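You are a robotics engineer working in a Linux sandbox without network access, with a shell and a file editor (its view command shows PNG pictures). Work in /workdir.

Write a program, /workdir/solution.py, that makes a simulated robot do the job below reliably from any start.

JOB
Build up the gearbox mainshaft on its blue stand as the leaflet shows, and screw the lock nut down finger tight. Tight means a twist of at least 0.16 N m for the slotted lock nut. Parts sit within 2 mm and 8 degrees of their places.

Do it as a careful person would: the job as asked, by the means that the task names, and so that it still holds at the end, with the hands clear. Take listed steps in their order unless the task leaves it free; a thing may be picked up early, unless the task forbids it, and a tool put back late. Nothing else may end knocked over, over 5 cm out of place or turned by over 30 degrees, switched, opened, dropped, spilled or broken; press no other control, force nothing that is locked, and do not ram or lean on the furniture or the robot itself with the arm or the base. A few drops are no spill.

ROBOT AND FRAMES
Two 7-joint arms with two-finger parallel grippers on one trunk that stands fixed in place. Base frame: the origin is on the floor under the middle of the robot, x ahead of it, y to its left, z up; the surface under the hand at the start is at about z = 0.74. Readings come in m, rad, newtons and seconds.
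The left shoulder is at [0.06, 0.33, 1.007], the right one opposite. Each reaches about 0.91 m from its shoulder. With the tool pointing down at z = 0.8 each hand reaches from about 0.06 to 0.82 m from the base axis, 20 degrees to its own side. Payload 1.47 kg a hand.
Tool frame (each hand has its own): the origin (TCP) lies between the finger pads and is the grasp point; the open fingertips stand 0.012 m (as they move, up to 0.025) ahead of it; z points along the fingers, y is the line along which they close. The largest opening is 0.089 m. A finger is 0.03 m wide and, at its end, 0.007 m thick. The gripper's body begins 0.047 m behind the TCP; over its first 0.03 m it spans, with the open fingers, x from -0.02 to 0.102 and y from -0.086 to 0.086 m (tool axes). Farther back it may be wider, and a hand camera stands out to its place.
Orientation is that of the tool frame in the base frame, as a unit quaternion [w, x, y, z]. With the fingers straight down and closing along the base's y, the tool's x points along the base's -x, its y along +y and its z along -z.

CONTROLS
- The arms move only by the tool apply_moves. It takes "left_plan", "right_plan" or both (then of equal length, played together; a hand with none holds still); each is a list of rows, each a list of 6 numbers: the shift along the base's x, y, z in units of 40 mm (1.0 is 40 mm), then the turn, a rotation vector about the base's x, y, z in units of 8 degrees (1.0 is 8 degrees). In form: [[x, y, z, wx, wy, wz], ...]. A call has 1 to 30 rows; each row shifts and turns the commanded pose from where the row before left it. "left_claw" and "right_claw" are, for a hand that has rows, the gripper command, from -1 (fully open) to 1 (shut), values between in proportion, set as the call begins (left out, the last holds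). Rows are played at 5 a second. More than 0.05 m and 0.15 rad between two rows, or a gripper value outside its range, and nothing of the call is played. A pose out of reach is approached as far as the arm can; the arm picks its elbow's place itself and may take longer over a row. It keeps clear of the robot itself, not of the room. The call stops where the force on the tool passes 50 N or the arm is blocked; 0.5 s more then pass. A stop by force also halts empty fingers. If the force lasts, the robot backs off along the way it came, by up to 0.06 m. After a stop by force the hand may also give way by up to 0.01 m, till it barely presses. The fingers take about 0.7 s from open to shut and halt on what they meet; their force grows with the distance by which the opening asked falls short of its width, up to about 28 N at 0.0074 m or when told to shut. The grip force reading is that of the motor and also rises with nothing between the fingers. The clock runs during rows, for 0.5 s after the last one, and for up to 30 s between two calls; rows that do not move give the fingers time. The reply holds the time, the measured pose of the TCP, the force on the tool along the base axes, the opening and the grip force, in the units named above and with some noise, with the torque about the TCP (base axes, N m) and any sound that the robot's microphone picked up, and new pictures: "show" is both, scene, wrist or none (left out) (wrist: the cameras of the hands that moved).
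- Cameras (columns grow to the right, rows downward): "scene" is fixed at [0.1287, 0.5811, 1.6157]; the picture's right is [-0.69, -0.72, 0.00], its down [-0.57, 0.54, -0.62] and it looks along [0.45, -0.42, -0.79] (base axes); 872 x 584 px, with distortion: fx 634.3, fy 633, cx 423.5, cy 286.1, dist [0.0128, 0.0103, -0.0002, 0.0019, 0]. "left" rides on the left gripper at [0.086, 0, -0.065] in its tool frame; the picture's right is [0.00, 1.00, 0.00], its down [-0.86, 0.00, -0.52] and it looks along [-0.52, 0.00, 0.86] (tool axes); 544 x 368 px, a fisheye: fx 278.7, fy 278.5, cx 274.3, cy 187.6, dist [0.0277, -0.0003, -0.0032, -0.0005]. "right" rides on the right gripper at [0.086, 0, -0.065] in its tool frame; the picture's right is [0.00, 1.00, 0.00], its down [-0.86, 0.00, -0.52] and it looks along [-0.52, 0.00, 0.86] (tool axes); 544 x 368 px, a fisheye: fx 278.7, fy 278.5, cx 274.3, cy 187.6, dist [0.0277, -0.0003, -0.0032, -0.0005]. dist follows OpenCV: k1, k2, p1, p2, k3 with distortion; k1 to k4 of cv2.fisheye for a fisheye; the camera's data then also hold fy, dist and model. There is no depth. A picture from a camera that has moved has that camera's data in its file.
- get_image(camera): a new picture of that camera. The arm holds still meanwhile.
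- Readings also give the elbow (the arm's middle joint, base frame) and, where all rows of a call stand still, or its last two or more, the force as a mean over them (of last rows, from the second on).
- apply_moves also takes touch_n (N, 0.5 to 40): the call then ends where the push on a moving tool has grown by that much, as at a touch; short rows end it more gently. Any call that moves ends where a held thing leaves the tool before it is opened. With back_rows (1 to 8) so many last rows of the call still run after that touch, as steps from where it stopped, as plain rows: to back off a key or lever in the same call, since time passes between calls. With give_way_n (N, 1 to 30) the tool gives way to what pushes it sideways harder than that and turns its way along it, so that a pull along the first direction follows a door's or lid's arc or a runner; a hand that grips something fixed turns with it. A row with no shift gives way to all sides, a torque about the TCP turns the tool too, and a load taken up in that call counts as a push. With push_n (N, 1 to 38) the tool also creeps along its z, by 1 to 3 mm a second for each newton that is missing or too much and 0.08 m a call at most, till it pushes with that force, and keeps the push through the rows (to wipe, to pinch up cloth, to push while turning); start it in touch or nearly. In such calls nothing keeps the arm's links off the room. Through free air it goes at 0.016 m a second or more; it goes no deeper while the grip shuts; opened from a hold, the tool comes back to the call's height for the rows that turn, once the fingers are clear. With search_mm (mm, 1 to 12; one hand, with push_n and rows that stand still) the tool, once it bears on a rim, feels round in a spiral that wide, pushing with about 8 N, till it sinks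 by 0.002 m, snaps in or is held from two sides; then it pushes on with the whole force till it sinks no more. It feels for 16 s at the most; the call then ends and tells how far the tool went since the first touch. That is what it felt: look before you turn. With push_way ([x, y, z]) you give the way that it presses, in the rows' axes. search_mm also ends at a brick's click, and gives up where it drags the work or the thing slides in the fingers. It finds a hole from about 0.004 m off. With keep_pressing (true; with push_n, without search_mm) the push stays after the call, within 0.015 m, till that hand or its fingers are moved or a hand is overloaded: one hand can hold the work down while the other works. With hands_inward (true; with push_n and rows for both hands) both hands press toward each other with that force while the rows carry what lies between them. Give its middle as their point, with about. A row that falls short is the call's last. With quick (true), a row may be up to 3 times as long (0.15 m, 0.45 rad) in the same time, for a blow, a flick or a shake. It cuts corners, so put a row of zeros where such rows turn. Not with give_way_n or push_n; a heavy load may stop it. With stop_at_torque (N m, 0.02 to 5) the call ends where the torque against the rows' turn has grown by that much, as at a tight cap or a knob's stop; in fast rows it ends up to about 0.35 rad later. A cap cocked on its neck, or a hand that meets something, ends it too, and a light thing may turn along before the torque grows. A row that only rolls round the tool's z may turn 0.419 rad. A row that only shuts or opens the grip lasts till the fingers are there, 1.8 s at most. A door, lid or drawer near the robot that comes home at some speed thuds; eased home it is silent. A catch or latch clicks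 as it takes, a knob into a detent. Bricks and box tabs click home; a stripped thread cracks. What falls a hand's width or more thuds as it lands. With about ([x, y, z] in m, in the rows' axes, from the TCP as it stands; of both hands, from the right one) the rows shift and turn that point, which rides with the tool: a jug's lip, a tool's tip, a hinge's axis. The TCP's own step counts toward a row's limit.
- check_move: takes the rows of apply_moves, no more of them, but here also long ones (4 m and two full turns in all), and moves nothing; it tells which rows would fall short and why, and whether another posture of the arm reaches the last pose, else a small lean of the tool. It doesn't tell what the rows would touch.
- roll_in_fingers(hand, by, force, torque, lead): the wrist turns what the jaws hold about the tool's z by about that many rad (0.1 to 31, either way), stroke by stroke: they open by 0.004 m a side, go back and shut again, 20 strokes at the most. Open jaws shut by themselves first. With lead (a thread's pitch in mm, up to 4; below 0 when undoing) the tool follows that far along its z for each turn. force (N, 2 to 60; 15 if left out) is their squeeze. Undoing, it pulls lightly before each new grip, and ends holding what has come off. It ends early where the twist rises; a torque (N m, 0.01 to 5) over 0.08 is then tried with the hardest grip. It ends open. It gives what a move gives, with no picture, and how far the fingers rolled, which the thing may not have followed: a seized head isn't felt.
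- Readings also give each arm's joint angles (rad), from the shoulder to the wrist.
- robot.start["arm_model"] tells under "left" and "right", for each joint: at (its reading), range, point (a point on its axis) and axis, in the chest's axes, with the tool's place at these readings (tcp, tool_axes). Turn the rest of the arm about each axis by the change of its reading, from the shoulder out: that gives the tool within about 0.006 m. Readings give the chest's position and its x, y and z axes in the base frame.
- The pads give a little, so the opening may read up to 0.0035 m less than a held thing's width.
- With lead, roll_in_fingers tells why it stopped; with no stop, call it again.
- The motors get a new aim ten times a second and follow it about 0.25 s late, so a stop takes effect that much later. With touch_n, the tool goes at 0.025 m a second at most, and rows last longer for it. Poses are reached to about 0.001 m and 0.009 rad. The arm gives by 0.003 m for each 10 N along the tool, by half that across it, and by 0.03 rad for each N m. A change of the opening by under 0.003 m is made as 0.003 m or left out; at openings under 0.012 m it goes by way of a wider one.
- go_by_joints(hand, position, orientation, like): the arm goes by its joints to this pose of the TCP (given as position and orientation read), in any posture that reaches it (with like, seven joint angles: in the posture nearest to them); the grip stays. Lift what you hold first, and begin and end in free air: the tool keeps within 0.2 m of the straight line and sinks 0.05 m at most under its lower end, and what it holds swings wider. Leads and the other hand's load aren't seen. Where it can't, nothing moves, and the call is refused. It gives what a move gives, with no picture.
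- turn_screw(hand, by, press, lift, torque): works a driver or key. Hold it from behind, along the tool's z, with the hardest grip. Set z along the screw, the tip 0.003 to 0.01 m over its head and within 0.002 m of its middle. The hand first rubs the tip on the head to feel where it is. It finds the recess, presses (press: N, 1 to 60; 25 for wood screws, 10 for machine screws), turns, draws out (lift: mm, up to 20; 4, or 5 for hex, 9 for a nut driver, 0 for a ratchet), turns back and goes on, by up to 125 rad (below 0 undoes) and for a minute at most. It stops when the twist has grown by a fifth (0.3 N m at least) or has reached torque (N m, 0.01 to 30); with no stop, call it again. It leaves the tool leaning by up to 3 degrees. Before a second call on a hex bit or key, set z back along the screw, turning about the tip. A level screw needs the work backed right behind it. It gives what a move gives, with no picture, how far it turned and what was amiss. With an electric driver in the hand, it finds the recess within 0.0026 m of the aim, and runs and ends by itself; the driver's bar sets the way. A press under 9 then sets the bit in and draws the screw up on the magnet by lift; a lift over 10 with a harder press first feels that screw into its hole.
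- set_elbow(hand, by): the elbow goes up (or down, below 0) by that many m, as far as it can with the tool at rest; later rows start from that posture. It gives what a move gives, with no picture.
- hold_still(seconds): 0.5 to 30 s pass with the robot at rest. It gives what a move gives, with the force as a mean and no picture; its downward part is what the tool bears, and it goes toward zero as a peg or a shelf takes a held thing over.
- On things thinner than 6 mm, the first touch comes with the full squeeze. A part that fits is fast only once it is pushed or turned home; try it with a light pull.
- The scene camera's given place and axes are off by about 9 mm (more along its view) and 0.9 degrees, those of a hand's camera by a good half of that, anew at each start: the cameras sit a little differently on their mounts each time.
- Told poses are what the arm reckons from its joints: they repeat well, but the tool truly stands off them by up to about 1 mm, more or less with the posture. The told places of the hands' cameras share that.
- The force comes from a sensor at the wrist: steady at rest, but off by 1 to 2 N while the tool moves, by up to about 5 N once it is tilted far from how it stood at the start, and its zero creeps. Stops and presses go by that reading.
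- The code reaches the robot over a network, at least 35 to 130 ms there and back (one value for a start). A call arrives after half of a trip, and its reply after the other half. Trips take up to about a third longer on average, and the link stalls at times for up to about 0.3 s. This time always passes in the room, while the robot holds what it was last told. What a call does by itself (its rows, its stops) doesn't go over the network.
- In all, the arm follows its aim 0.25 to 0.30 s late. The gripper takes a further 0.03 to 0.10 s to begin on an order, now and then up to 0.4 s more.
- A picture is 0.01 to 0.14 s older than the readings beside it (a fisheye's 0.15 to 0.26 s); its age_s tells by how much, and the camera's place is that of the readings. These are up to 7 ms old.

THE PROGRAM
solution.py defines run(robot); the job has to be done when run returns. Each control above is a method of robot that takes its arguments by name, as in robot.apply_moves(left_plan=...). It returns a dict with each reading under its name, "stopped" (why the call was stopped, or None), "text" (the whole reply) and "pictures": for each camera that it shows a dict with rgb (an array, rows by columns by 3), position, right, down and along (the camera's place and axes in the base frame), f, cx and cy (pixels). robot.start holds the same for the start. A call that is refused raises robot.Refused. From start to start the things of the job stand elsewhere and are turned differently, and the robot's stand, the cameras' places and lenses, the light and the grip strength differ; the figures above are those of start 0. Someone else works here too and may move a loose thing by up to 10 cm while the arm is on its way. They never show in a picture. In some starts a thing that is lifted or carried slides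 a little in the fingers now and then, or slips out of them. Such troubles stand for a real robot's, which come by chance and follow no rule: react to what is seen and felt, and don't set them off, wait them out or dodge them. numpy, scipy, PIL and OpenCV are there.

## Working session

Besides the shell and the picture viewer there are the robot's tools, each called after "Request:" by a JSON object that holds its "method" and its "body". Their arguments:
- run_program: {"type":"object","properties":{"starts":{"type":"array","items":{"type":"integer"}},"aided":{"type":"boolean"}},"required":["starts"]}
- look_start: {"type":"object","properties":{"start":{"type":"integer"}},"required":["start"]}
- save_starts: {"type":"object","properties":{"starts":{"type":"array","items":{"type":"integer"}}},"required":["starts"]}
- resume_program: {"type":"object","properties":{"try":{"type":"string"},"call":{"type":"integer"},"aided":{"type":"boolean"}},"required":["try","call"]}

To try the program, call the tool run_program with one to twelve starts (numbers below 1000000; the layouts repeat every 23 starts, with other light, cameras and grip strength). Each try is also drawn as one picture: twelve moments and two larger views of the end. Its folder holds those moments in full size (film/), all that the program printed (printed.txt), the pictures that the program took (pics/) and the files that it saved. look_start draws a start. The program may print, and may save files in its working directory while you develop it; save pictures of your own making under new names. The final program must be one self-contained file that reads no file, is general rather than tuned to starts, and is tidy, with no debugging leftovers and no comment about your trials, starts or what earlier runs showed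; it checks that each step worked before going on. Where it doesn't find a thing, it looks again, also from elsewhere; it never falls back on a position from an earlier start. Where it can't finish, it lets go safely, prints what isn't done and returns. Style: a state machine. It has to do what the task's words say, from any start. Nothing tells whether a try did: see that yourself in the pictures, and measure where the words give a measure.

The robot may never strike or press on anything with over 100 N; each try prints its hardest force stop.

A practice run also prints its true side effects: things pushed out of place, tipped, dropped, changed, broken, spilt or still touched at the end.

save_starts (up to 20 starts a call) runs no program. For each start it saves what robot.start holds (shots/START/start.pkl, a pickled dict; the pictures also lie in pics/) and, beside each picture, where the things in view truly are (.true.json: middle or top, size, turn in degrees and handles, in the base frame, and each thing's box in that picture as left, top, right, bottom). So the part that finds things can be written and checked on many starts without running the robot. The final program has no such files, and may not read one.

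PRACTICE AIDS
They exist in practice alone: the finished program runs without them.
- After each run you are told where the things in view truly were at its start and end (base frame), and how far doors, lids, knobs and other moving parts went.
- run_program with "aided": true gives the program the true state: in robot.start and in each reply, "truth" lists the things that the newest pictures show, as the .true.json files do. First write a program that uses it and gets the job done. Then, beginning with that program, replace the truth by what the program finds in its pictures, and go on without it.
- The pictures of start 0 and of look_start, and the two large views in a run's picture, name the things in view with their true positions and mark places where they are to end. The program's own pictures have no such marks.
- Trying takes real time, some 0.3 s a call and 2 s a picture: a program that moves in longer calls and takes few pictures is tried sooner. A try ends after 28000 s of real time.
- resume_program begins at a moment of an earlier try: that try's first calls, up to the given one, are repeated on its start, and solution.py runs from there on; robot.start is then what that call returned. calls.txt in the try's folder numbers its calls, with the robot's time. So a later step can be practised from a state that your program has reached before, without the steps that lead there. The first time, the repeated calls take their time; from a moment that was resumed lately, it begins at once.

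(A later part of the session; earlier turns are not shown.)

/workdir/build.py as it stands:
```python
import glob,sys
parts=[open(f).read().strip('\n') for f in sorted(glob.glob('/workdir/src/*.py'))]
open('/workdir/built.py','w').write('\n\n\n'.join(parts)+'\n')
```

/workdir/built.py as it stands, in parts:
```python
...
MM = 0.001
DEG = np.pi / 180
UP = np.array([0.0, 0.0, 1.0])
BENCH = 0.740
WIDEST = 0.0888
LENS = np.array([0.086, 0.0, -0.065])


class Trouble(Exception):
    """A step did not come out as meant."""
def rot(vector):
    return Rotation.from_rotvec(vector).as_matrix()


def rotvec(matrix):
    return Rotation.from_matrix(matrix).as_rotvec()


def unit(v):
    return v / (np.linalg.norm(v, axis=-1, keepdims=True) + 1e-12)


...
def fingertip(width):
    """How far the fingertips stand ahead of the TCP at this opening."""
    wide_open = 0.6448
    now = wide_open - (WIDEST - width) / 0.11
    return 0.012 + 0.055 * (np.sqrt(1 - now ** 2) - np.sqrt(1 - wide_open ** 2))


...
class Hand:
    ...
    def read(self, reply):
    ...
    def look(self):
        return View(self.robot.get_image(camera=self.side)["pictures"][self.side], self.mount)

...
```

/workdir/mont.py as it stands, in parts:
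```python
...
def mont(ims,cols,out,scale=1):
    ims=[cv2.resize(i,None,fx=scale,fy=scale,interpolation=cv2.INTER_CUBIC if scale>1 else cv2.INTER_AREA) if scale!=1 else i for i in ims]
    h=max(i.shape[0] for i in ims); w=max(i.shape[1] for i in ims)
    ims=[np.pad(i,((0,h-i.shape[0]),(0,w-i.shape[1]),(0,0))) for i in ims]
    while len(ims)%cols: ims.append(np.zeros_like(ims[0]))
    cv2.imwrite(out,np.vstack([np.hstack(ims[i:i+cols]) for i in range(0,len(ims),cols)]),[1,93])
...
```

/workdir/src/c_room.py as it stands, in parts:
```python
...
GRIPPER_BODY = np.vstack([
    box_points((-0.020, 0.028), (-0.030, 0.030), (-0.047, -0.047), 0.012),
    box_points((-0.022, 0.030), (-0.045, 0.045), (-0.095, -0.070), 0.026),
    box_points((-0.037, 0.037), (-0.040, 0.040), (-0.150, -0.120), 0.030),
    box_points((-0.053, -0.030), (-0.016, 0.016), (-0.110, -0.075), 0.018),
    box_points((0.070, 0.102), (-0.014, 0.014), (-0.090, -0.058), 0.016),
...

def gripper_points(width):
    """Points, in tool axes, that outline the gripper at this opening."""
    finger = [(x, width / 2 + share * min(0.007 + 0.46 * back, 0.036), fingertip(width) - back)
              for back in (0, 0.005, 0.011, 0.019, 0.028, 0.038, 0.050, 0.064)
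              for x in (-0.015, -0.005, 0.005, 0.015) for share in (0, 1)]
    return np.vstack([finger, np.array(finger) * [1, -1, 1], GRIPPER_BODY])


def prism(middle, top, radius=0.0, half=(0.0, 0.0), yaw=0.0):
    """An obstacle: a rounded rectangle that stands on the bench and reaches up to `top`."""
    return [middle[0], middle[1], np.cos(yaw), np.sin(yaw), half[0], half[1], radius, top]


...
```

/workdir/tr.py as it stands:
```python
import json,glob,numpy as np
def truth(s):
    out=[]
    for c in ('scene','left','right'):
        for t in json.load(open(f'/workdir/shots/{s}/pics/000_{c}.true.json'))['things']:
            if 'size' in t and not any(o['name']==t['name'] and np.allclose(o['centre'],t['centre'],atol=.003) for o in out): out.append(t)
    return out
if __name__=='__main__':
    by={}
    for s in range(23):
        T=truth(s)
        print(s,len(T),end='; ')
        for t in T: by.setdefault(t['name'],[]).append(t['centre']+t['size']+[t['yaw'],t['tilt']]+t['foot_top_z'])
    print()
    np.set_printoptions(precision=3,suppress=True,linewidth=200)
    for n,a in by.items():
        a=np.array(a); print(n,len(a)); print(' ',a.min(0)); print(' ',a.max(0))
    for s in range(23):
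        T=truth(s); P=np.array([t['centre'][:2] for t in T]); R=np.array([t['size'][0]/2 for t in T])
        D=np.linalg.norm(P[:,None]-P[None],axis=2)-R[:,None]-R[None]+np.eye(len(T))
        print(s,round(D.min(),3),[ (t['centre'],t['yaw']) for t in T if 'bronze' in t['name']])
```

Request:
{"method": "run_program", "body": {"starts": [12,13,14,15,16,17,18,19,20,21,22], "aided": true}}

```text
start 12: the program ran to its end; ended at 157 s after 139 calls; force stops 0; side effects: none; picture: runs/019_start12/film.png
truly, at the start (base frame, m): bronze thrust washer middle [0.665, -0.023, 0.759], turned -88.0 degrees; large needle bearing middle [0.609, -0.087, 0.758], turned -117.0 degrees; large gear middle [0.762, 0.446, 0.761], turned 97.0 degrees; brass synchro ring middle [0.744, 0.07, 0.761], turned -88.0 degrees; splined hub middle [0.65, 0.31, 0.753], turned 26.0 degrees; grooved sleeve middle [0.724, 0.585, 0.75], turned -55.0 degrees; brass synchro ring middle [0.748, -0.02, 0.761], turned -88.0 degrees; small needle bearing middle [0.462, 0.2, 0.752], turned -125.0 degrees; medium gear middle [0.497, 0.545, 0.753], turned -47.0 degrees; black spacer middle [0.526, 0.261, 0.747], turned -104.0 degrees; small gear middle [0.567, 0.352, 0.757], turned 101.0 degrees; ball bearing middle [0.744, 0.2, 0.746], turned 115.0 degrees; steel washer middle [0.53, -0.029, 0.759], turned -88.0 degrees; slotted lock nut middle [0.452, 0.311, 0.746], turned 27.0 degrees
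truly, at the end (base frame, m): bronze thrust washer middle [0.665, -0.023, 0.759], turned -88.0 degrees; large needle bearing middle [0.609, -0.087, 0.758], turned -117.0 degrees; large gear middle [0.762, 0.446, 0.761], turned 97.0 degrees; brass synchro ring middle [0.744, 0.07, 0.761], turned -88.0 degrees; splined hub middle [0.65, 0.31, 0.753], turned 26.0 degrees; grooved sleeve middle [0.724, 0.585, 0.75], turned -55.0 degrees; brass synchro ring middle [0.748, -0.02, 0.761], turned -88.0 degrees; small needle bearing middle [0.462, 0.2, 0.752], turned -125.0 degrees; medium gear middle [0.497, 0.545, 0.753], turned -47.0 degrees; black spacer middle [0.526, 0.261, 0.747], turned -104.0 degrees; small gear middle [0.567, 0.352, 0.757], turned 101.0 degrees; ball bearing middle [0.744, 0.2, 0.746], turned 115.0 degrees; steel washer middle [0.53, -0.029, 0.759], turned -88.0 degrees; slotted lock nut middle [0.452, 0.311, 0.746], turned 27.0 degrees; parts board middle [0.638, 0.021, 0.751], turned -88.0 degrees; yellow hose plug middle [0.655, -0.267, 0.747], turned -90.0 degrees

start 13: the program ran to its end; ended at 157 s after 136 calls; force stops 0; side effects: none; picture: runs/019_start13/film.png
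truly, at the start (base frame, m): bronze thrust washer middle [0.564, -0.047, 0.759], turned -101.0 degrees; large needle bearing middle [0.481, 0.198, 0.753], turned 125.0 degrees; large gear middle [0.692, 0.469, 0.761], turned 123.0 degrees; brass synchro ring middle [0.663, 0.025, 0.761], turned -101.0 degrees; splined hub middle [0.417, 0.406, 0.748], turned -30.0 degrees; grooved sleeve middle [0.851, 0.492, 0.75], turned 169.0 degrees; brass synchro ring middle [0.646, -0.063, 0.761], turned -101.0 degrees; small needle bearing middle [0.713, 0.255, 0.754], turned 93.0 degrees; medium gear middle [0.536, 0.309, 0.756], turned -96.0 degrees; black spacer middle [0.385, -0.067, 0.752], turned -31.0 degrees; small gear middle [0.711, 0.603, 0.749], turned -52.0 degrees; ball bearing middle [0.501, 0.107, 0.754], turned 112.0 degrees; steel washer middle [0.432, -0.02, 0.759], turned -101.0 degrees; slotted lock nut middle [0.561, 0.542, 0.75], turned -8.0 degrees
truly, at the end (base frame, m): bronze thrust washer middle [0.564, -0.047, 0.759], turned -101.0 degrees; large needle bearing middle [0.481, 0.198, 0.753], turned 125.0 degrees; large gear middle [0.692, 0.469, 0.761], turned 123.0 degrees; brass synchro ring middle [0.663, 0.025, 0.761], turned -101.0 degrees; splined hub middle [0.417, 0.406, 0.748], turned -30.0 degrees; grooved sleeve middle [0.851, 0.492, 0.75], turned 169.0 degrees; brass synchro ring middle [0.646, -0.063, 0.761], turned -101.0 degrees; small needle bearing middle [0.713, 0.255, 0.754], turned 93.0 degrees; medium gear middle [0.536, 0.309, 0.756], turned -96.0 degrees; black spacer middle [0.385, -0.067, 0.752], turned -31.0 degrees; small gear middle [0.711, 0.603, 0.749], turned -52.0 degrees; ball bearing middle [0.501, 0.107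, 0.754], turned 112.0 degrees; steel washer middle [0.432, -0.02, 0.759], turned -101.0 degrees; slotted lock nut middle [0.561, 0.542, 0.75], turned -8.0 degrees; parts board middle [0.549, 0.003, 0.751], turned -101.0 degrees; yellow hose middle [0.558, -0.293, 0.743]

start 14: the program ran to its end; ended at 135 s after 135 calls; force stops 0; side effects: none; picture: runs/019_start14/film.png
truly, at the start (base frame, m): bronze thrust washer middle [0.66, -0.118, 0.759], turned -90.0 degrees; large needle bearing middle [0.361, -0.079, 0.753], turned -82.0 degrees; large gear middle [0.762, 0.099, 0.753], turned -31.0 degrees; brass synchro ring middle [0.743, -0.028, 0.761], turned -90.0 degrees; splined hub middle [0.766, 0.35, 0.756], turned -140.0 degrees; grooved sleeve middle [0.524, 0.095, 0.75], turned -178.0 degrees; brass synchro ring middle [0.743, -0.118, 0.761], turned -90.0 degrees; small needle bearing middle [0.578, -0.231, 0.752], turned -46.0 degrees; medium gear middle [0.681, 0.442, 0.757], turned 48.0 degrees; black spacer middle [0.405, 0.008, 0.747], turned -38.0 degrees; small gear middle [0.357, 0.313, 0.749], turned 12.0 degrees; ball bearing middle [0.504, 0.179, 0.746], turned 142.0 degrees; steel washer middle [0.525, -0.118, 0.759], turned -90.0 degrees; slotted lock nut middle [0.437, 0.136, 0.746], turned -74.0 degrees
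truly, at the end (base frame, m): bronze thrust washer middle [0.66, -0.118, 0.759], turned -90.0 degrees; large needle bearing middle [0.361, -0.079, 0.753], turned -82.0 degrees; large gear middle [0.762, 0.099, 0.753], turned -31.0 degrees; brass synchro ring middle [0.743, -0.028, 0.761], turned -90.0 degrees; splined hub middle [0.766, 0.35, 0.756], turned -140.0 degrees; grooved sleeve middle [0.524, 0.095, 0.75], turned -178.0 degrees; brass synchro ring middle [0.743, -0.118, 0.761], turned -90.0 degrees; small needle bearing middle [0.578, -0.231, 0.752], turned -46.0 degrees; medium gear middle [0.681, 0.442, 0.757], turned 48.0 degrees; black spacer middle [0.405, 0.008, 0.747], turned -38.0 degrees; small gear middle [0.357, 0.313, 0.749], turned 12.0 degrees; ball bearing middle [0.504, 0.179, 0.746], turned 142.0 degrees; steel washer middle [0.525, -0.118, 0.759], turned -90.0 degrees; slotted lock nut middle [0.437, 0.136, 0.746], turned -74.0 degrees; parts board middle [0.635, -0.073, 0.751], turned -90.0 degrees; leaflet middle [0.928, 0.121, 0.873], turned -90.0 degrees

start 15: the program ran to its end; ended at 137 s after 131 calls; force stops 0; side effects: none; picture: runs/019_start15/film.png
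truly, at the start (base frame, m): bronze thrust washer middle [0.652, -0.161, 0.759], turned -90.0 degrees; large needle bearing middle [0.686, -0.254, 0.753], turned 9.0 degrees; large gear middle [0.732, 0.444, 0.753], turned -30.0 degrees; brass synchro ring middle [0.736, -0.071, 0.761], turned -90.0 degrees; splined hub middle [0.41, 0.072, 0.748], turned -47.0 degrees; grooved sleeve middle [0.624, 0.225, 0.758], turned 38.0 degrees; brass synchro ring middle [0.735, -0.161, 0.761], turned -90.0 degrees; small needle bearing middle [0.517, -0.272, 0.752], turned -171.0 degrees; medium gear middle [0.398, 0.175, 0.752], turned -2.0 degrees; black spacer middle [0.587, 0.136, 0.753], turned -157.0 degrees; small gear middle [0.477, 0.373, 0.755], turned -171.0 degrees; ball bearing middle [0.755, 0.115, 0.746], turned -3.0 degrees; steel washer middle [0.517, -0.159, 0.759], turned -90.0 degrees; slotted lock nut middle [0.53, 0.045, 0.746], turned -88.0 degrees
truly, at the end (base frame, m): bronze thrust washer middle [0.652, -0.161, 0.759], turned -90.0 degrees; large needle bearing middle [0.686, -0.254, 0.753], turned 9.0 degrees; large gear middle [0.732, 0.444, 0.753], turned -30.0 degrees; brass synchro ring middle [0.736, -0.071, 0.761], turned -90.0 degrees; splined hub middle [0.41, 0.072, 0.748], turned -47.0 degrees; grooved sleeve middle [0.624, 0.225, 0.758], turned 38.0 degrees; brass synchro ring middle [0.735, -0.161, 0.761], turned -90.0 degrees; small needle bearing middle [0.517, -0.272, 0.752], turned -171.0 degrees; medium gear middle [0.398, 0.175, 0.752], turned -2.0 degrees; black spacer middle [0.587, 0.136, 0.753], turned -157.0 degrees; small gear middle [0.477, 0.373, 0.755], turned -171.0 degrees; ball bearing middle [0.755, 0.115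, 0.746], turned -3.0 degrees; steel washer middle [0.517, -0.159, 0.759], turned -90.0 degrees; slotted lock nut middle [0.53, 0.045, 0.746], turned -88.0 degrees; parts board middle [0.627, -0.115, 0.751], turned -90.0 degrees; leaflet middle [0.917, 0.119, 0.873], turned -90.0 degrees

start 16: the program ran to its end; ended at 142 s after 130 calls; force stops 0; side effects: none; picture: runs/019_start16/film.png
truly, at the start (base frame, m): bronze thrust washer middle [0.657, -0.089, 0.759], turned -72.0 degrees; large needle bearing middle [0.84, -0.119, 0.753], turned -108.0 degrees; large gear middle [0.801, 0.486, 0.758], turned 157.0 degrees; brass synchro ring middle [0.707, 0.023, 0.761], turned -72.0 degrees; splined hub middle [0.755, 0.302, 0.756], turned -69.0 degrees; grooved sleeve middle [0.76, 0.147, 0.75], turned -79.0 degrees; brass synchro ring middle [0.735, -0.063, 0.761], turned -72.0 degrees; small needle bearing middle [0.441, 0.146, 0.752], turned -167.0 degrees; medium gear middle [0.423, 0.28, 0.752], turned -44.0 degrees; black spacer middle [0.468, -0.039, 0.755], turned 43.0 degrees; small gear middle [0.624, 0.454, 0.757], turned -165.0 degrees; ball bearing middle [0.547, 0.163, 0.746], turned 32.0 degrees; steel washer middle [0.528, -0.131, 0.759], turned -72.0 degrees; slotted lock nut middle [0.524, 0.263, 0.751], turned -112.0 degrees
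truly, at the end (base frame, m): bronze thrust washer middle [0.657, -0.089, 0.759], turned -72.0 degrees; large needle bearing middle [0.84, -0.119, 0.753], turned -108.0 degrees; large gear middle [0.801, 0.486, 0.758], turned 157.0 degrees; brass synchro ring middle [0.707, 0.023, 0.761], turned -72.0 degrees; splined hub middle [0.755, 0.302, 0.756], turned -69.0 degrees; grooved sleeve middle [0.76, 0.147, 0.75], turned -79.0 degrees; brass synchro ring middle [0.735, -0.063, 0.761], turned -72.0 degrees; small needle bearing middle [0.441, 0.146, 0.752], turned -167.0 degrees; medium gear middle [0.423, 0.28, 0.752], turned -44.0 degrees; black spacer middle [0.468, -0.039, 0.755], turned 43.0 degrees; small gear middle [0.624, 0.454, 0.757], turned -165.0 degrees; ball bearing middle [0.547, 0.163, 0.746], turned 32.0 degrees; steel washer middle [0.528, -0.131, 0.759], turned -72.0 degrees; slotted lock nut middle [0.524, 0.263, 0.751], turned -112.0 degrees; parts board middle [0.641, 0.377, 0.751], turned -88.0 degrees; leaflet middle [0.92, 0.181, 0.873], turned -92.0 degrees
no view large needle bearing [ 0.84  -0.119  0.753] 1

start 17: the program ran to its end; ended at 134 s after 132 calls; force stops 0; side effects: none; picture: runs/019_start17/film.png
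truly, at the start (base frame, m): bronze thrust washer middle [0.66, -0.068, 0.759], turned -90.0 degrees; large needle bearing middle [0.508, 0.149, 0.753], turned 169.0 degrees; large gear middle [0.621, 0.564, 0.753], turned -18.0 degrees; brass synchro ring middle [0.743, 0.022, 0.761], turned -90.0 degrees; splined hub middle [0.427, 0.356, 0.748], turned -155.0 degrees; grooved sleeve middle [0.532, 0.374, 0.758], turned 43.0 degrees; brass synchro ring middle [0.743, -0.068, 0.761], turned -90.0 degrees; small needle bearing middle [0.567, 0.113, 0.752], turned -165.0 degrees; medium gear middle [0.756, 0.168, 0.752], turned 144.0 degrees; black spacer middle [0.713, -0.161, 0.747], turned -35.0 degrees; small gear middle [0.425, 0.159, 0.749], turned -66.0 degrees; ball bearing middle [0.653, 0.078, 0.752], turned 99.0 degrees; steel washer middle [0.525, -0.068, 0.759], turned -90.0 degrees; slotted lock nut middle [0.545, 0.235, 0.746], turned -17.0 degrees
truly, at the end (base frame, m): bronze thrust washer middle [0.66, -0.068, 0.759], turned -90.0 degrees; large needle bearing middle [0.508, 0.149, 0.753], turned 169.0 degrees; large gear middle [0.621, 0.564, 0.753], turned -18.0 degrees; brass synchro ring middle [0.743, 0.022, 0.761], turned -90.0 degrees; splined hub middle [0.427, 0.356, 0.748], turned -155.0 degrees; grooved sleeve middle [0.532, 0.374, 0.758], turned 43.0 degrees; brass synchro ring middle [0.743, -0.068, 0.761], turned -90.0 degrees; small needle bearing middle [0.567, 0.113, 0.752], turned -165.0 degrees; medium gear middle [0.756, 0.168, 0.752], turned 144.0 degrees; black spacer middle [0.713, -0.161, 0.747], turned -35.0 degrees; small gear middle [0.425, 0.159, 0.749], turned -66.0 degrees; ball bearing middle [0.653, 0.078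, 0.752], turned 99.0 degrees; steel washer middle [0.525, -0.068, 0.759], turned -90.0 degrees; slotted lock nut middle [0.545, 0.235, 0.746], turned -17.0 degrees; parts board middle [0.635, 0.377, 0.751], turned -90.0 degrees

start 18: the program ran to its end; ended at 147 s after 137 calls; force stops 0; side effects: none; picture: runs/019_start18/film.png
truly, at the start (base frame, m): bronze thrust washer middle [0.67, -0.004, 0.759], turned -89.0 degrees; large needle bearing middle [0.375, 0.019, 0.753], turned -27.0 degrees; large gear middle [0.728, 0.515, 0.761], turned 84.0 degrees; brass synchro ring middle [0.751, 0.088, 0.761], turned -89.0 degrees; splined hub middle [0.565, 0.628, 0.748], turned 162.0 degrees; grooved sleeve middle [0.654, 0.303, 0.759], turned 77.0 degrees; brass synchro ring middle [0.753, -0.002, 0.761], turned -89.0 degrees; small needle bearing middle [0.766, 0.203, 0.752], turned -100.0 degrees; medium gear middle [0.44, 0.218, 0.752], turned 161.0 degrees; black spacer middle [0.711, -0.065, 0.752], turned -85.0 degrees; small gear middle [0.641, 0.424, 0.757], turned 42.0 degrees; ball bearing middle [0.435, 0.118, 0.746], turned -10.0 degrees; steel washer middle [0.535, -0.008, 0.759], turned -89.0 degrees; slotted lock nut middle [0.555, 0.532, 0.752], turned 120.0 degrees
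truly, at the end (base frame, m): bronze thrust washer middle [0.67, -0.004, 0.759], turned -89.0 degrees; large needle bearing middle [0.375, 0.019, 0.753], turned -27.0 degrees; large gear middle [0.728, 0.515, 0.761], turned 84.0 degrees; brass synchro ring middle [0.751, 0.088, 0.761], turned -89.0 degrees; splined hub middle [0.565, 0.628, 0.748], turned 162.0 degrees; grooved sleeve middle [0.654, 0.303, 0.759], turned 77.0 degrees; brass synchro ring middle [0.753, -0.002, 0.761], turned -89.0 degrees; small needle bearing middle [0.766, 0.203, 0.752], turned -100.0 degrees; medium gear middle [0.44, 0.218, 0.752], turned 161.0 degrees; black spacer middle [0.711, -0.065, 0.752], turned -85.0 degrees; small gear middle [0.641, 0.424, 0.757], turned 42.0 degrees; ball bearing middle [0.435, 0.118, 0.746], turned -10.0 degrees; steel washer middle [0.535, -0.008, 0.759], turned -89.0 degrees; slotted lock nut middle [0.555, 0.532, 0.752], turned 120.0 degrees; parts board middle [0.644, 0.04, 0.751], turned -89.0 degrees; yellow hose plug middle [0.655, -0.267, 0.747], turned -90.0 degrees

start 19: the program ran to its end; ended at 147 s after 136 calls; force stops 0; side effects: none; picture: runs/019_start19/film.png
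truly, at the start (base frame, m): bronze thrust washer middle [0.685, -0.026, 0.759], turned -89.0 degrees; large needle bearing middle [0.455, 0.091, 0.753], turned 56.0 degrees; large gear middle [0.671, 0.606, 0.753], turned 122.0 degrees; brass synchro ring middle [0.767, 0.065, 0.761], turned -89.0 degrees; splined hub middle [0.392, 0.304, 0.748], turned 95.0 degrees; grooved sleeve middle [0.499, 0.186, 0.75], turned 99.0 degrees; brass synchro ring middle [0.768, -0.025, 0.761], turned -89.0 degrees; small needle bearing middle [0.719, 0.167, 0.752], turned 57.0 degrees; medium gear middle [0.749, 0.263, 0.752], turned 128.0 degrees; black spacer middle [0.553, -0.135, 0.747], turned -150.0 degrees; small gear middle [0.614, 0.456, 0.757], turned -152.0 degrees; ball bearing middle [0.461, -0.09, 0.746], turned 61.0 degrees; steel washer middle [0.55, -0.027, 0.759], turned -89.0 degrees; slotted lock nut middle [0.702, 0.523, 0.754], turned -118.0 degrees
truly, at the end (base frame, m): bronze thrust washer middle [0.685, -0.026, 0.759], turned -89.0 degrees; large needle bearing middle [0.455, 0.091, 0.753], turned 56.0 degrees; large gear middle [0.671, 0.606, 0.753], turned 122.0 degrees; brass synchro ring middle [0.767, 0.065, 0.761], turned -89.0 degrees; splined hub middle [0.392, 0.304, 0.748], turned 95.0 degrees; grooved sleeve middle [0.499, 0.186, 0.75], turned 99.0 degrees; brass synchro ring middle [0.768, -0.025, 0.761], turned -89.0 degrees; small needle bearing middle [0.719, 0.167, 0.752], turned 57.0 degrees; medium gear middle [0.749, 0.263, 0.752], turned 128.0 degrees; black spacer middle [0.553, -0.135, 0.747], turned -150.0 degrees; small gear middle [0.614, 0.456, 0.757], turned -152.0 degrees; ball bearing middle [0.461, -0.09, 0.746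], turned 61.0 degrees; steel washer middle [0.55, -0.027, 0.759], turned -89.0 degrees; slotted lock nut middle [0.702, 0.523, 0.754], turned -118.0 degrees; parts board middle [0.635, 0.427, 0.751], turned -90.0 degrees; parts board middle [0.66, 0.019, 0.751], turned -89.0 degrees

start 20: the program crashed; ended at 5 s after 2 calls; force stops 0; side effects: none; picture: runs/019_start20/film.png
truly, at the start (base frame, m): bronze thrust washer middle [0.673, 0.023, 0.759], turned -85.0 degrees; large needle bearing middle [0.426, 0.31, 0.753], turned -172.0 degrees; large gear middle [0.617, 0.584, 0.761], turned -29.0 degrees; brass synchro ring middle [0.749, 0.12, 0.761], turned -85.0 degrees; splined hub middle [0.669, 0.406, 0.754], turned -74.0 degrees; grooved sleeve middle [0.749, 0.455, 0.758], turned 21.0 degrees; brass synchro ring middle [0.756, 0.03, 0.761], turned -85.0 degrees; small needle bearing middle [0.768, 0.219, 0.752], turned -124.0 degrees; medium gear middle [0.489, 0.395, 0.757], turned 9.0 degrees; black spacer middle [0.518, 0.111, 0.755], turned 3.0 degrees; small gear middle [0.706, 0.569, 0.757], turned 69.0 degrees; ball bearing middle [0.548, 0.237, 0.746], turned -142.0 degrees; steel washer middle [0.539, 0.013, 0.759], turned -85.0 degrees; slotted lock nut middle [0.483, 0.296, 0.746], turned 80.0 degrees
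truly, at the end (base frame, m): bronze thrust washer middle [0.673, 0.023, 0.759], turned -85.0 degrees; large needle bearing middle [0.426, 0.31, 0.753], turned -172.0 degrees; large gear middle [0.617, 0.584, 0.761], turned -29.0 degrees; brass synchro ring middle [0.749, 0.12, 0.761], turned -85.0 degrees; splined hub middle [0.669, 0.406, 0.754], turned -74.0 degrees; grooved sleeve middle [0.749, 0.455, 0.758], turned 21.0 degrees; brass synchro ring middle [0.756, 0.03, 0.761], turned -85.0 degrees; small needle bearing middle [0.768, 0.219, 0.752], turned -124.0 degrees; medium gear middle [0.489, 0.395, 0.757], turned 9.0 degrees; black spacer middle [0.518, 0.111, 0.755], turned 3.0 degrees; small gear middle [0.706, 0.569, 0.757], turned 69.0 degrees; ball bearing middle [0.548, 0.237, 0.746], turned -142.0 degrees; steel washer middle [0.539, 0.013, 0.759], turned -85.0 degrees; slotted lock nut middle [0.483, 0.296, 0.746], turned 80.0 degrees
Traceback (most recent call last):
  File "/workdir/col1.py", line 18, in run
    M=aim(h*DEG,l*DEG); L.travel(np.array([x,y,1.08])-M@LENS,M,blind); L.call('hold_still',seconds=.5); note('survey')
                        ~~~~~~~~^^^^^^^^^^^^^^^^^^^^^^^^^^^^^^^^^^^^^
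  File "/workdir/built.py", line 283, in travel
    for corner in self.route(goal[0], obstacles):
                  ~~~~~~~~~~^^^^^^^^^^^^^^^^^^^^
  File "/workdir/built.py", line 275, in route
    raise Trouble("there is no free way for the arm")
built.Trouble: there is no free way for the arm

start 21: the program ran to its end; ended at 148 s after 133 calls; force stops 0; side effects: none; picture: runs/019_start21/film.png
truly, at the start (base frame, m): bronze thrust washer middle [0.664, -0.208, 0.759], turned -94.0 degrees; large needle bearing middle [0.437, 0.055, 0.753], turned -126.0 degrees; large gear middle [0.599, 0.273, 0.761], turned -125.0 degrees; brass synchro ring middle [0.752, -0.124, 0.761], turned -94.0 degrees; splined hub middle [0.521, 0.382, 0.756], turned 18.0 degrees; grooved sleeve middle [0.705, 0.06, 0.756], turned 169.0 degrees; brass synchro ring middle [0.747, -0.213, 0.761], turned -94.0 degrees; small needle bearing middle [0.443, -0.056, 0.752], turned -4.0 degrees; medium gear middle [0.538, 0.122, 0.752], turned 124.0 degrees; black spacer middle [0.573, -0.148, 0.755], turned 146.0 degrees; small gear middle [0.496, 0.285, 0.757], turned -3.0 degrees; ball bearing middle [0.584, 0.002, 0.746], turned -49.0 degrees; steel washer middle [0.529, -0.2, 0.759], turned -94.0 degrees; slotted lock nut middle [0.679, 0.376, 0.746], turned 114.0 degrees
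truly, at the end (base frame, m): bronze thrust washer middle [0.664, -0.208, 0.759], turned -94.0 degrees; large needle bearing middle [0.437, 0.055, 0.753], turned -126.0 degrees; large gear middle [0.599, 0.273, 0.761], turned -125.0 degrees; brass synchro ring middle [0.752, -0.124, 0.761], turned -94.0 degrees; splined hub middle [0.521, 0.382, 0.756], turned 18.0 degrees; grooved sleeve middle [0.705, 0.06, 0.756], turned 169.0 degrees; brass synchro ring middle [0.747, -0.213, 0.761], turned -94.0 degrees; small needle bearing middle [0.443, -0.056, 0.752], turned -4.0 degrees; medium gear middle [0.538, 0.122, 0.752], turned 124.0 degrees; black spacer middle [0.573, -0.148, 0.755], turned 146.0 degrees; small gear middle [0.496, 0.285, 0.757], turned -3.0 degrees; ball bearing middle [0.584, 0.002, 0.746], turned -49.0 degrees; steel washer middle [0.529, -0.2, 0.759], turned -94.0 degrees; slotted lock nut middle [0.679, 0.376, 0.746], turned 114.0 degrees; parts board middle [0.503, 0.292, 0.751], turned -104.0 degrees

start 22: the program ran to its end; ended at 133 s after 133 calls; force stops 0; side effects: none; picture: runs/019_start22/film.png
truly, at the start (base frame, m): bronze thrust washer middle [0.653, -0.113, 0.759], turned -96.0 degrees; large needle bearing middle [0.378, 0.147, 0.753], turned 134.0 degrees; large gear middle [0.581, 0.523, 0.753], turned -141.0 degrees; brass synchro ring middle [0.746, -0.033, 0.761], turned -96.0 degrees; splined hub middle [0.558, 0.173, 0.748], turned 24.0 degrees; grooved sleeve middle [0.551, 0.288, 0.758], turned 18.0 degrees; brass synchro ring middle [0.736, -0.122, 0.761], turned -96.0 degrees; small needle bearing middle [0.739, 0.09, 0.752], turned -92.0 degrees; medium gear middle [0.732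, 0.177, 0.752], turned 171.0 degrees; black spacer middle [0.445, 0.156, 0.747], turned 121.0 degrees; small gear middle [0.751, 0.349, 0.757], turned 159.0 degrees; ball bearing middle [0.403, 0.0, 0.746], turned 174.0 degrees; steel washer middle [0.519, -0.099, 0.759], turned -96.0 degrees; slotted lock nut middle [0.697, 0.509, 0.746], turned -147.0 degrees
truly, at the end (base frame, m): bronze thrust washer middle [0.653, -0.113, 0.759], turned -96.0 degrees; large needle bearing middle [0.378, 0.147, 0.753], turned 134.0 degrees; large gear middle [0.581, 0.523, 0.753], turned -141.0 degrees; brass synchro ring middle [0.746, -0.033, 0.761], turned -96.0 degrees; splined hub middle [0.558, 0.173, 0.748], turned 24.0 degrees; grooved sleeve middle [0.551, 0.288, 0.758], turned 18.0 degrees; brass synchro ring middle [0.736, -0.122, 0.761], turned -96.0 degrees; small needle bearing middle [0.739, 0.09, 0.752], turned -92.0 degrees; medium gear middle [0.732, 0.177, 0.752], turned 171.0 degrees; black spacer middle [0.445, 0.156, 0.747], turned 121.0 degrees; small gear middle [0.751, 0.349, 0.757], turned 159.0 degrees; ball bearing middle [0.403, 0.0, 0.746], turned 174.0 degrees; steel washer middle [0.519, -0.099, 0.759], turned -96.0 degrees; slotted lock nut middle [0.697, 0.509, 0.746], turned -147.0 degrees; parts board middle [0.635, 0.377, 0.751], turned -90.0 degrees
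```

```bash
cd /workdir; cat > src/e_view.py <<'E'
class View:
    """One picture of a hand camera. `mount` corrects the told place (3) and axes (3) of the camera."""

    def __init__(self, picture, mount, width):
        self.rgb = np.ascontiguousarray(picture["rgb"])
        self.told_p = np.array(picture["position"], float)
        self.told_R = rot(rotvec(np.array([picture["right"], picture["down"], picture["along"]]).T))
        self.focal = np.array([picture["f"], picture["fy"]])
        self.middle = np.array([picture["cx"], picture["cy"]])
        self.bend = np.array([*picture["dist"][3::-1], 1.0])
        self.width = width
        self.remount(mount)

    def remount(self, mount):
        self.p, self.R = self.told_p + self.told_R @ mount[:3], self.told_R @ rot(mount[3:])
        rows, columns = np.indices(self.rgb.shape[:2])
        free = (np.hypot(columns - self.middle[0], rows - self.middle[1]) < 1.06 * self.focal[0]).astype(np.uint8)
        for finger in finger_points(self.width):
            outline = self.pixel((finger - LENS) @ LENS_AXES @ self.told_R.T + self.told_p)
            cv2.fillConvexPoly(free, cv2.convexHull(outline.astype(np.int32)), 0)
        self.free = cv2.erode(free, np.ones((7, 7), np.uint8), borderValue=0).astype(np.float32)

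    def pixel(self, points):
        local = (points - self.p) @ self.R
        aside = np.hypot(local[..., 0], local[..., 1]) + 1e-12
        angle = np.arctan2(aside, local[..., 2])
        return local[..., :2] * (angle * np.polyval(self.bend, angle ** 2) / aside)[..., None] * self.focal + self.middle

    def ray(self, pixels):
        """Directions, in camera axes, in which these pixels look."""
        flat = (pixels - self.middle) / self.focal
        angle = bent = np.linalg.norm(flat, axis=-1, keepdims=True)
        for _ in range(8):
            angle = bent / np.polyval(self.bend, angle ** 2)
        return np.concatenate([unit(flat) * np.sin(angle), np.cos(angle)], -1)

    def keypoints(self):
        grey = cv2.resize(cv2.cvtColor(self.rgb, cv2.COLOR_RGB2GRAY), None, fx=2, fy=2, interpolation=cv2.INTER_CUBIC)
        mask = cv2.resize(self.free.astype(np.uint8), None, fx=2, fy=2)
        finder = cv2.SIFT_create(2000, contrastThreshold=0.01, enable_precise_upscale=True)
        points, looks = finder.detectAndCompute(grey, mask)
        pixels = np.array([point.pt for point in points]) / 2 - 0.25
        return self.ray(pixels), np.sqrt(looks / looks.sum(1, keepdims=True))


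def calibrate(views, known=()):
    """The mount that makes rays to the same keypoint meet, and the places of those keypoints.

    `known` are further views whose cameras are calibrated already."""
    every = [*views, *known]
    features = [view.keypoints() for view in every]
    matches = []
    for i in range(len(views)):
        for j in range(i + 1, len(every)):
            likeness = features[i][1] @ features[j][1].T
            rows, best = np.arange(len(likeness)), likeness.argmax(1)
            second, first = np.sqrt(np.maximum(1 - np.partition(likeness, -2, 1)[:, -2:], 0)).T
            good = (first < 0.8 * second) & (likeness.argmax(0)[best] == rows)
            matches += [(i, j, *features[i][0][k], *features[j][0][best[k]]) for k in rows[good]]
    matches = np.array(matches)
    one, other = matches[:, :2].astype(int).T

    def meet(mount):
        R = np.array([view.told_R @ rot(mount[3:]) for view in views] + [view.R for view in known])
        p = np.array([view.told_p + view.told_R @ mount[:3] for view in views] + [view.p for view in known])
        a, b = np.einsum("nij,nj->ni", R[one], matches[:, 2:5]), np.einsum("nij,nj->ni", R[other], matches[:, 5:])
        base, normal = p[other] - p[one], np.cross(a, b)
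        sine = np.linalg.norm(normal, axis=1)
        s, t = ((np.cross(base, ray) * normal).sum(1) / sine ** 2 for ray in (b, a))
        miss = (base * normal).sum(1) / sine / np.hypot(s, t) * views[0].focal[0]
        return miss, p[one] + a * s[:, None], (np.minimum(s, t) > 0.1) & (sine > 0.1)

    mount = np.zeros(6)
    for gate, scale in ((25, 4), (6, 1), (2, 0.4), (1.2, 0.3)):
        miss, places, ahead = meet(mount)
        use = ahead & (abs(miss) < gate) & (abs(places[:, 2] - BENCH - 0.14) < 0.18) & (places[:, 0] < 1.1)
        if use.sum() < 60:
            raise Trouble("too few keypoints to calibrate the camera")
        mount = least_squares(lambda x: meet(x)[0][use], mount, loss="cauchy", f_scale=scale,
                              x_scale=[MM] * 3 + [0.003] * 3).x
    return mount, meet(mount)[1][use]
E
python3 - <<'E'
s=open('src/c_room.py').read()
a=s.index('def gripper_points'); b=s.index('def prism')
s=s[:a]+'''def finger_points(width):
    """Points, in tool axes, that outline each of the two fingers at this opening."""
    finger = np.array([(x, width / 2 + share * min(0.007 + 0.46 * back, 0.036), fingertip(width) - back)
                       for back in (0, 0.005, 0.011, 0.019, 0.028, 0.038, 0.050, 0.064)
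                       for x in (-0.015, -0.005, 0.005, 0.015) for share in (0, 1)])
    return finger, finger * [1, -1, 1]


def gripper_points(width):
    return np.vstack([*finger_points(width), GRIPPER_BODY])


'''+s[b:]
open('src/c_room.py','w').write(s)
s=open('src/a_basics.py').read()
s=s.replace("LENS = np.array([0.086, 0.0, -0.065])\n","LENS = np.array([0.086, 0.0, -0.065])\nLENS_AXES = np.array([[0.0, -0.8563, -0.5166], [1.0, 0.0, 0.0], [0.0, -0.5166, 0.8563]])\n")
open('src/a_basics.py','w').write(s)
s=open('src/d_hand.py').read()
s=s.replace('["pictures"][self.side], self.mount)','["pictures"][self.side], self.mount, self.width)')
open('src/d_hand.py','w').write(s)
E
python3 build.py
cat > data.py <<'E'
from built import *
import glob,json,pickle,os,sys,time
from tr import truth
np.set_printoptions(precision=3,suppress=True,linewidth=170)
def pic(f):
    d=json.load(open(f[:-4]+'.json')); d['rgb']=cv2.imread(f)[...,::-1].copy(); return d
def rundir(s): return sorted(glob.glob(f'/workdir/runs/01[89]_start{s}')+glob.glob(f'/workdir/runs/020_start{s}'))[-1]
NAMES=['washer','needle','gear','ring','hub','sleeve','spacer','bearing','nut']
def load(s):
    d=rundir(s); fs=sorted(glob.glob(d+'/pics/*left.png'))[1:]; log=json.load(open(d+'/log.json')); assert len(fs)==len(log)
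    cf=f'/workdir/cache/cal{s}.pkl'
    if not os.path.exists(cf):
        vs=[View(pic(f),np.zeros(6),WIDEST) for f,l in zip(fs,log) if l['tag']=='survey']
        t=time.process_time(); m,P=calibrate(vs); pickle.dump((m,P),open(cf,'wb'))
        m2,_=calibrate(vs[::2]); m3,_=calibrate(vs[1::2])
        print(s,len(P),round(time.process_time()-t,1),(m[:3]*1e3).round(1),(m[3:]/DEG).round(2),((m2-m3)[:3]*1e3).round(1),((m2-m3)[3:]/DEG).round(2))
    m,P=pickle.load(open(cf,'rb'))
    vs=[View(pic(f),m,WIDEST) for f in fs]
    for v,l,f in zip(vs,log,fs): v.tag=l['tag']; v.truth=l['truth']; v.file=f
    survey=[v for v in vs if v.tag=='survey']; T={}
    for v in survey:
        for t in v.truth:
            if 'size' in t: T[t['name']+str(np.round(t['centre'],2))]=t
    parts=[t for t in T.values() if any(n in t['name'] for n in NAMES)]
    for t in parts: t['views']=[v for v in vs if v.tag==t['name']+str(t['centre'])]
    return dict(survey=survey,parts=parts,others=[t for t in T.values() if 'views' not in t],P=P,mount=m)
STARTS=[s for s in range(23) if s!=20]
def sheet(ims,cols,out='/workdir/v/m.jpg'):
    from mont import mont
    mont([np.ascontiguousarray(i[...,::-1]) for i in ims],cols,out)
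def crop(v,c,size=.09,n=180,img=None):
    c=np.array(c); d=unit(c-v.p); r=unit(np.cross(d,UP)); dn=np.cross(d,r); t=(np.arange(n)+.5)/n*size-size/2
    uv=v.pixel(c+t[None,:,None]*r+t[:,None,None]*dn).astype(np.float32)
    im=cv2.remap(v.rgb if img is None else img,uv[...,0],uv[...,1],cv2.INTER_CUBIC)
    def to(P):
        q=np.array(P)-v.p; q=q*(np.linalg.norm(c-v.p)/(q@d))[...,None]; return np.stack([q@r,q@dn],-1)/size*n+n/2-.5
    return im,to
if __name__=='__main__':
    for s in STARTS[int(sys.argv[1])::2]: load(s)
E
mkdir -p cache; export OMP_NUM_THREADS=1; python3 data.py 0 > cache/a & python3 data.py 1 > cache/b; wait; cat cache/a cache/b
```

```text
Traceback (most recent call last):
  File "/workdir/data.py", line 39, in <module>
    for s in STARTS[int(sys.argv[1])::2]: load(s)
                                          ~~~~^^^
  File "/workdir/data.py", line 10, in load
    d=rundir(s); fs=sorted(glob.glob(d+'/pics/*left.png'))[1:]; log=json.load(open(d+'/log.json')); assert len(fs)==len(log)
                                                                                                           ^^^^^^^^^^^^^^^^^
AssertionError
Traceback (most recent call last):
  File "/workdir/data.py", line 39, in <module>
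    for s in STARTS[int(sys.argv[1])::2]: load(s)
                                          ~~~~^^^
  File "/workdir/data.py", line 10, in load
    d=rundir(s); fs=sorted(glob.glob(d+'/pics/*left.png'))[1:]; log=json.load(open(d+'/log.json')); assert len(fs)==len(log)
                                                                                                           ^^^^^^^^^^^^^^^^^
AssertionError
```

```bash
cd /workdir; sed -i "s/log=json.load(open(d+'\/log.json')); assert/log=json.load(open(d+'\/log.json')); del fs[13]; assert/" data.py; export OMP_NUM_THREADS=1; python3 data.py 0 > cache/a & python3 data.py 1 > cache/b; wait; cat cache/a cache/b
```

```text
0 2272 6.7 [ 6.7 -4.6 -6.4] [ 0.21  0.7  -0.55] [-0.3  1.1  0.4] [ 0.18  0.03 -0.  ]
2 2398 6.5 [-7.2  6.7 -2.9] [0.29 0.2  0.1 ] [ 2.4 -1.  -1.8] [-0.06 -0.19  0.12]
4 1966 6.6 [-3.8  7.3  4.7] [ 0.09 -0.06  0.19] [ 1.1 -0.8  1.9] [-0.1  -0.11  0.06]
6 2312 6.4 [-4.6 -4.5 -2.8] [-0.36  0.33  0.06] [-1.4  1.4 -0.4] [0.11 0.11 0.01]
8 2146 5.1 [ 5.8  3.3 -8. ] [-0.55  0.23  0.09] [ 0.  -0.3  2.3] [0.08 0.05 0.08]
10 2336 6.1 [-0.8  5.7 10.6] [ 0.31 -0.02 -0.14] [ 0.1  1.1 -0.4] [ 0.16 -0.05 -0.03]
12 1978 5.8 [ 2.  -2.4 15.5] [0.18 0.06 0.25] [ 1.2  1.5 -3. ] [0.11 0.02 0.36]
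14 1943 4.7 [ 0.8 -4.2  3.9] [-0.02 -0.03  0.06] [-1.1  1.5  1.4] [ 0.14  0.07 -0.02]
16 2164 6.2 [3.  0.5 4.6] [-0.33  0.64 -0.38] [ 0.3 -0.  -0.7] [-0.04 -0.05  0.04]
18 2602 6.1 [ 0.9  3.6 -6.6] [0.   0.2  0.84] [-2.8  2.9 -0.3] [ 0.34  0.15 -0.28]
21 2240 5.2 [-0.1 -1.   4.4] [-0.01  0.69  0.09] [0.5 0.4 1.3] [ 0.11 -0.04 -0.02]
1 2541 6.8 [ 0.2  2.3 -6.4] [-0.67  0.16  0.13] [-0.3 -0.9  1.9] [-0.   -0.05 -0.11]
3 2674 6.1 [-3.5  4.  -7.7] [ 0.27  0.24 -0.28] [0.1 0.  0.3] [ 0.01 -0.03 -0.04]
5 2183 5.6 [ 0.1 -4.5  5.9] [0.05 0.27 0.13] [ 1.6 -0.4 -0.7] [-0.06 -0.18  0.02]
7 2169 5.7 [ 3.9 -3.   1.5] [ 0.04 -0.13 -0.24] [-1.9  1.8 -1.3] [ 0.19  0.08 -0.22]
9 1923 5.3 [4.5 8.  0.4] [0.3  0.27 0.09] [-1.3  0.7  2.9] [ 0.16  0.05 -0.23]
11 2033 4.9 [ 0.6  2.3 -2.1] [ 0.11  0.35 -0.16] [ 0.9 -0.4 -4. ] [-0.21 -0.04  0.23]
13 2451 5.3 [-2.4 -3.1  2.2] [ 0.29 -0.05  0.42] [ 0.1  0.3 -0.3] [0.07 0.03 0.14]
15 2539 5.5 [-1.2 -1.   1.1] [-0.4  -0.13  0.26] [-0.4  0.6 -0.9] [ 0.19  0.07 -0.15]
17 2395 5.7 [ 3.2 -1.3 10.2] [-0.13 -0.31 -0.33] [-3.3  3.2 -1.2] [ 0.28  0.2  -0.11]
19 2381 5.2 [ 4.2 -3.4 -4.2] [0.22 0.14 0.03] [ 1.4 -0.8 -0.1] [-0.09 -0.1   0.11]
22 2034 4.6 [-0.8  3.8  1.1] [-0.01  0.41  0.03] [-0.7  0.7  1.6] [0.11 0.04 0.02]
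```

```bash
cd /workdir; cat > t3.py <<'E'
from data import *
ims=[]; D=[load(s) for s in (0,5,11,13)]
for n in ['bronze thrust washer','large needle bearing','large gear','brass synchro ring','splined hub','grooved sleeve','small needle bearing','medium gear','black spacer','small gear','ball bearing','steel washer','slotted lock nut'][int(sys.argv[1]):int(sys.argv[2])]:
    for d in D:
        t=[t for t in d['parts'] if t['name']==n][0]
        for k in range(2):
            ims.append(crop(t['views'][k],t['centre'],t['size'][0]*1.35,200)[0] if k<len(t['views']) else np.zeros((200,200,3),np.uint8))
sheet(ims,8)
E
python3 t3.py 0 7; cp v/m.jpg v/m2.jpg; python3 t3.py 7 13
```

```text
(no output)
```

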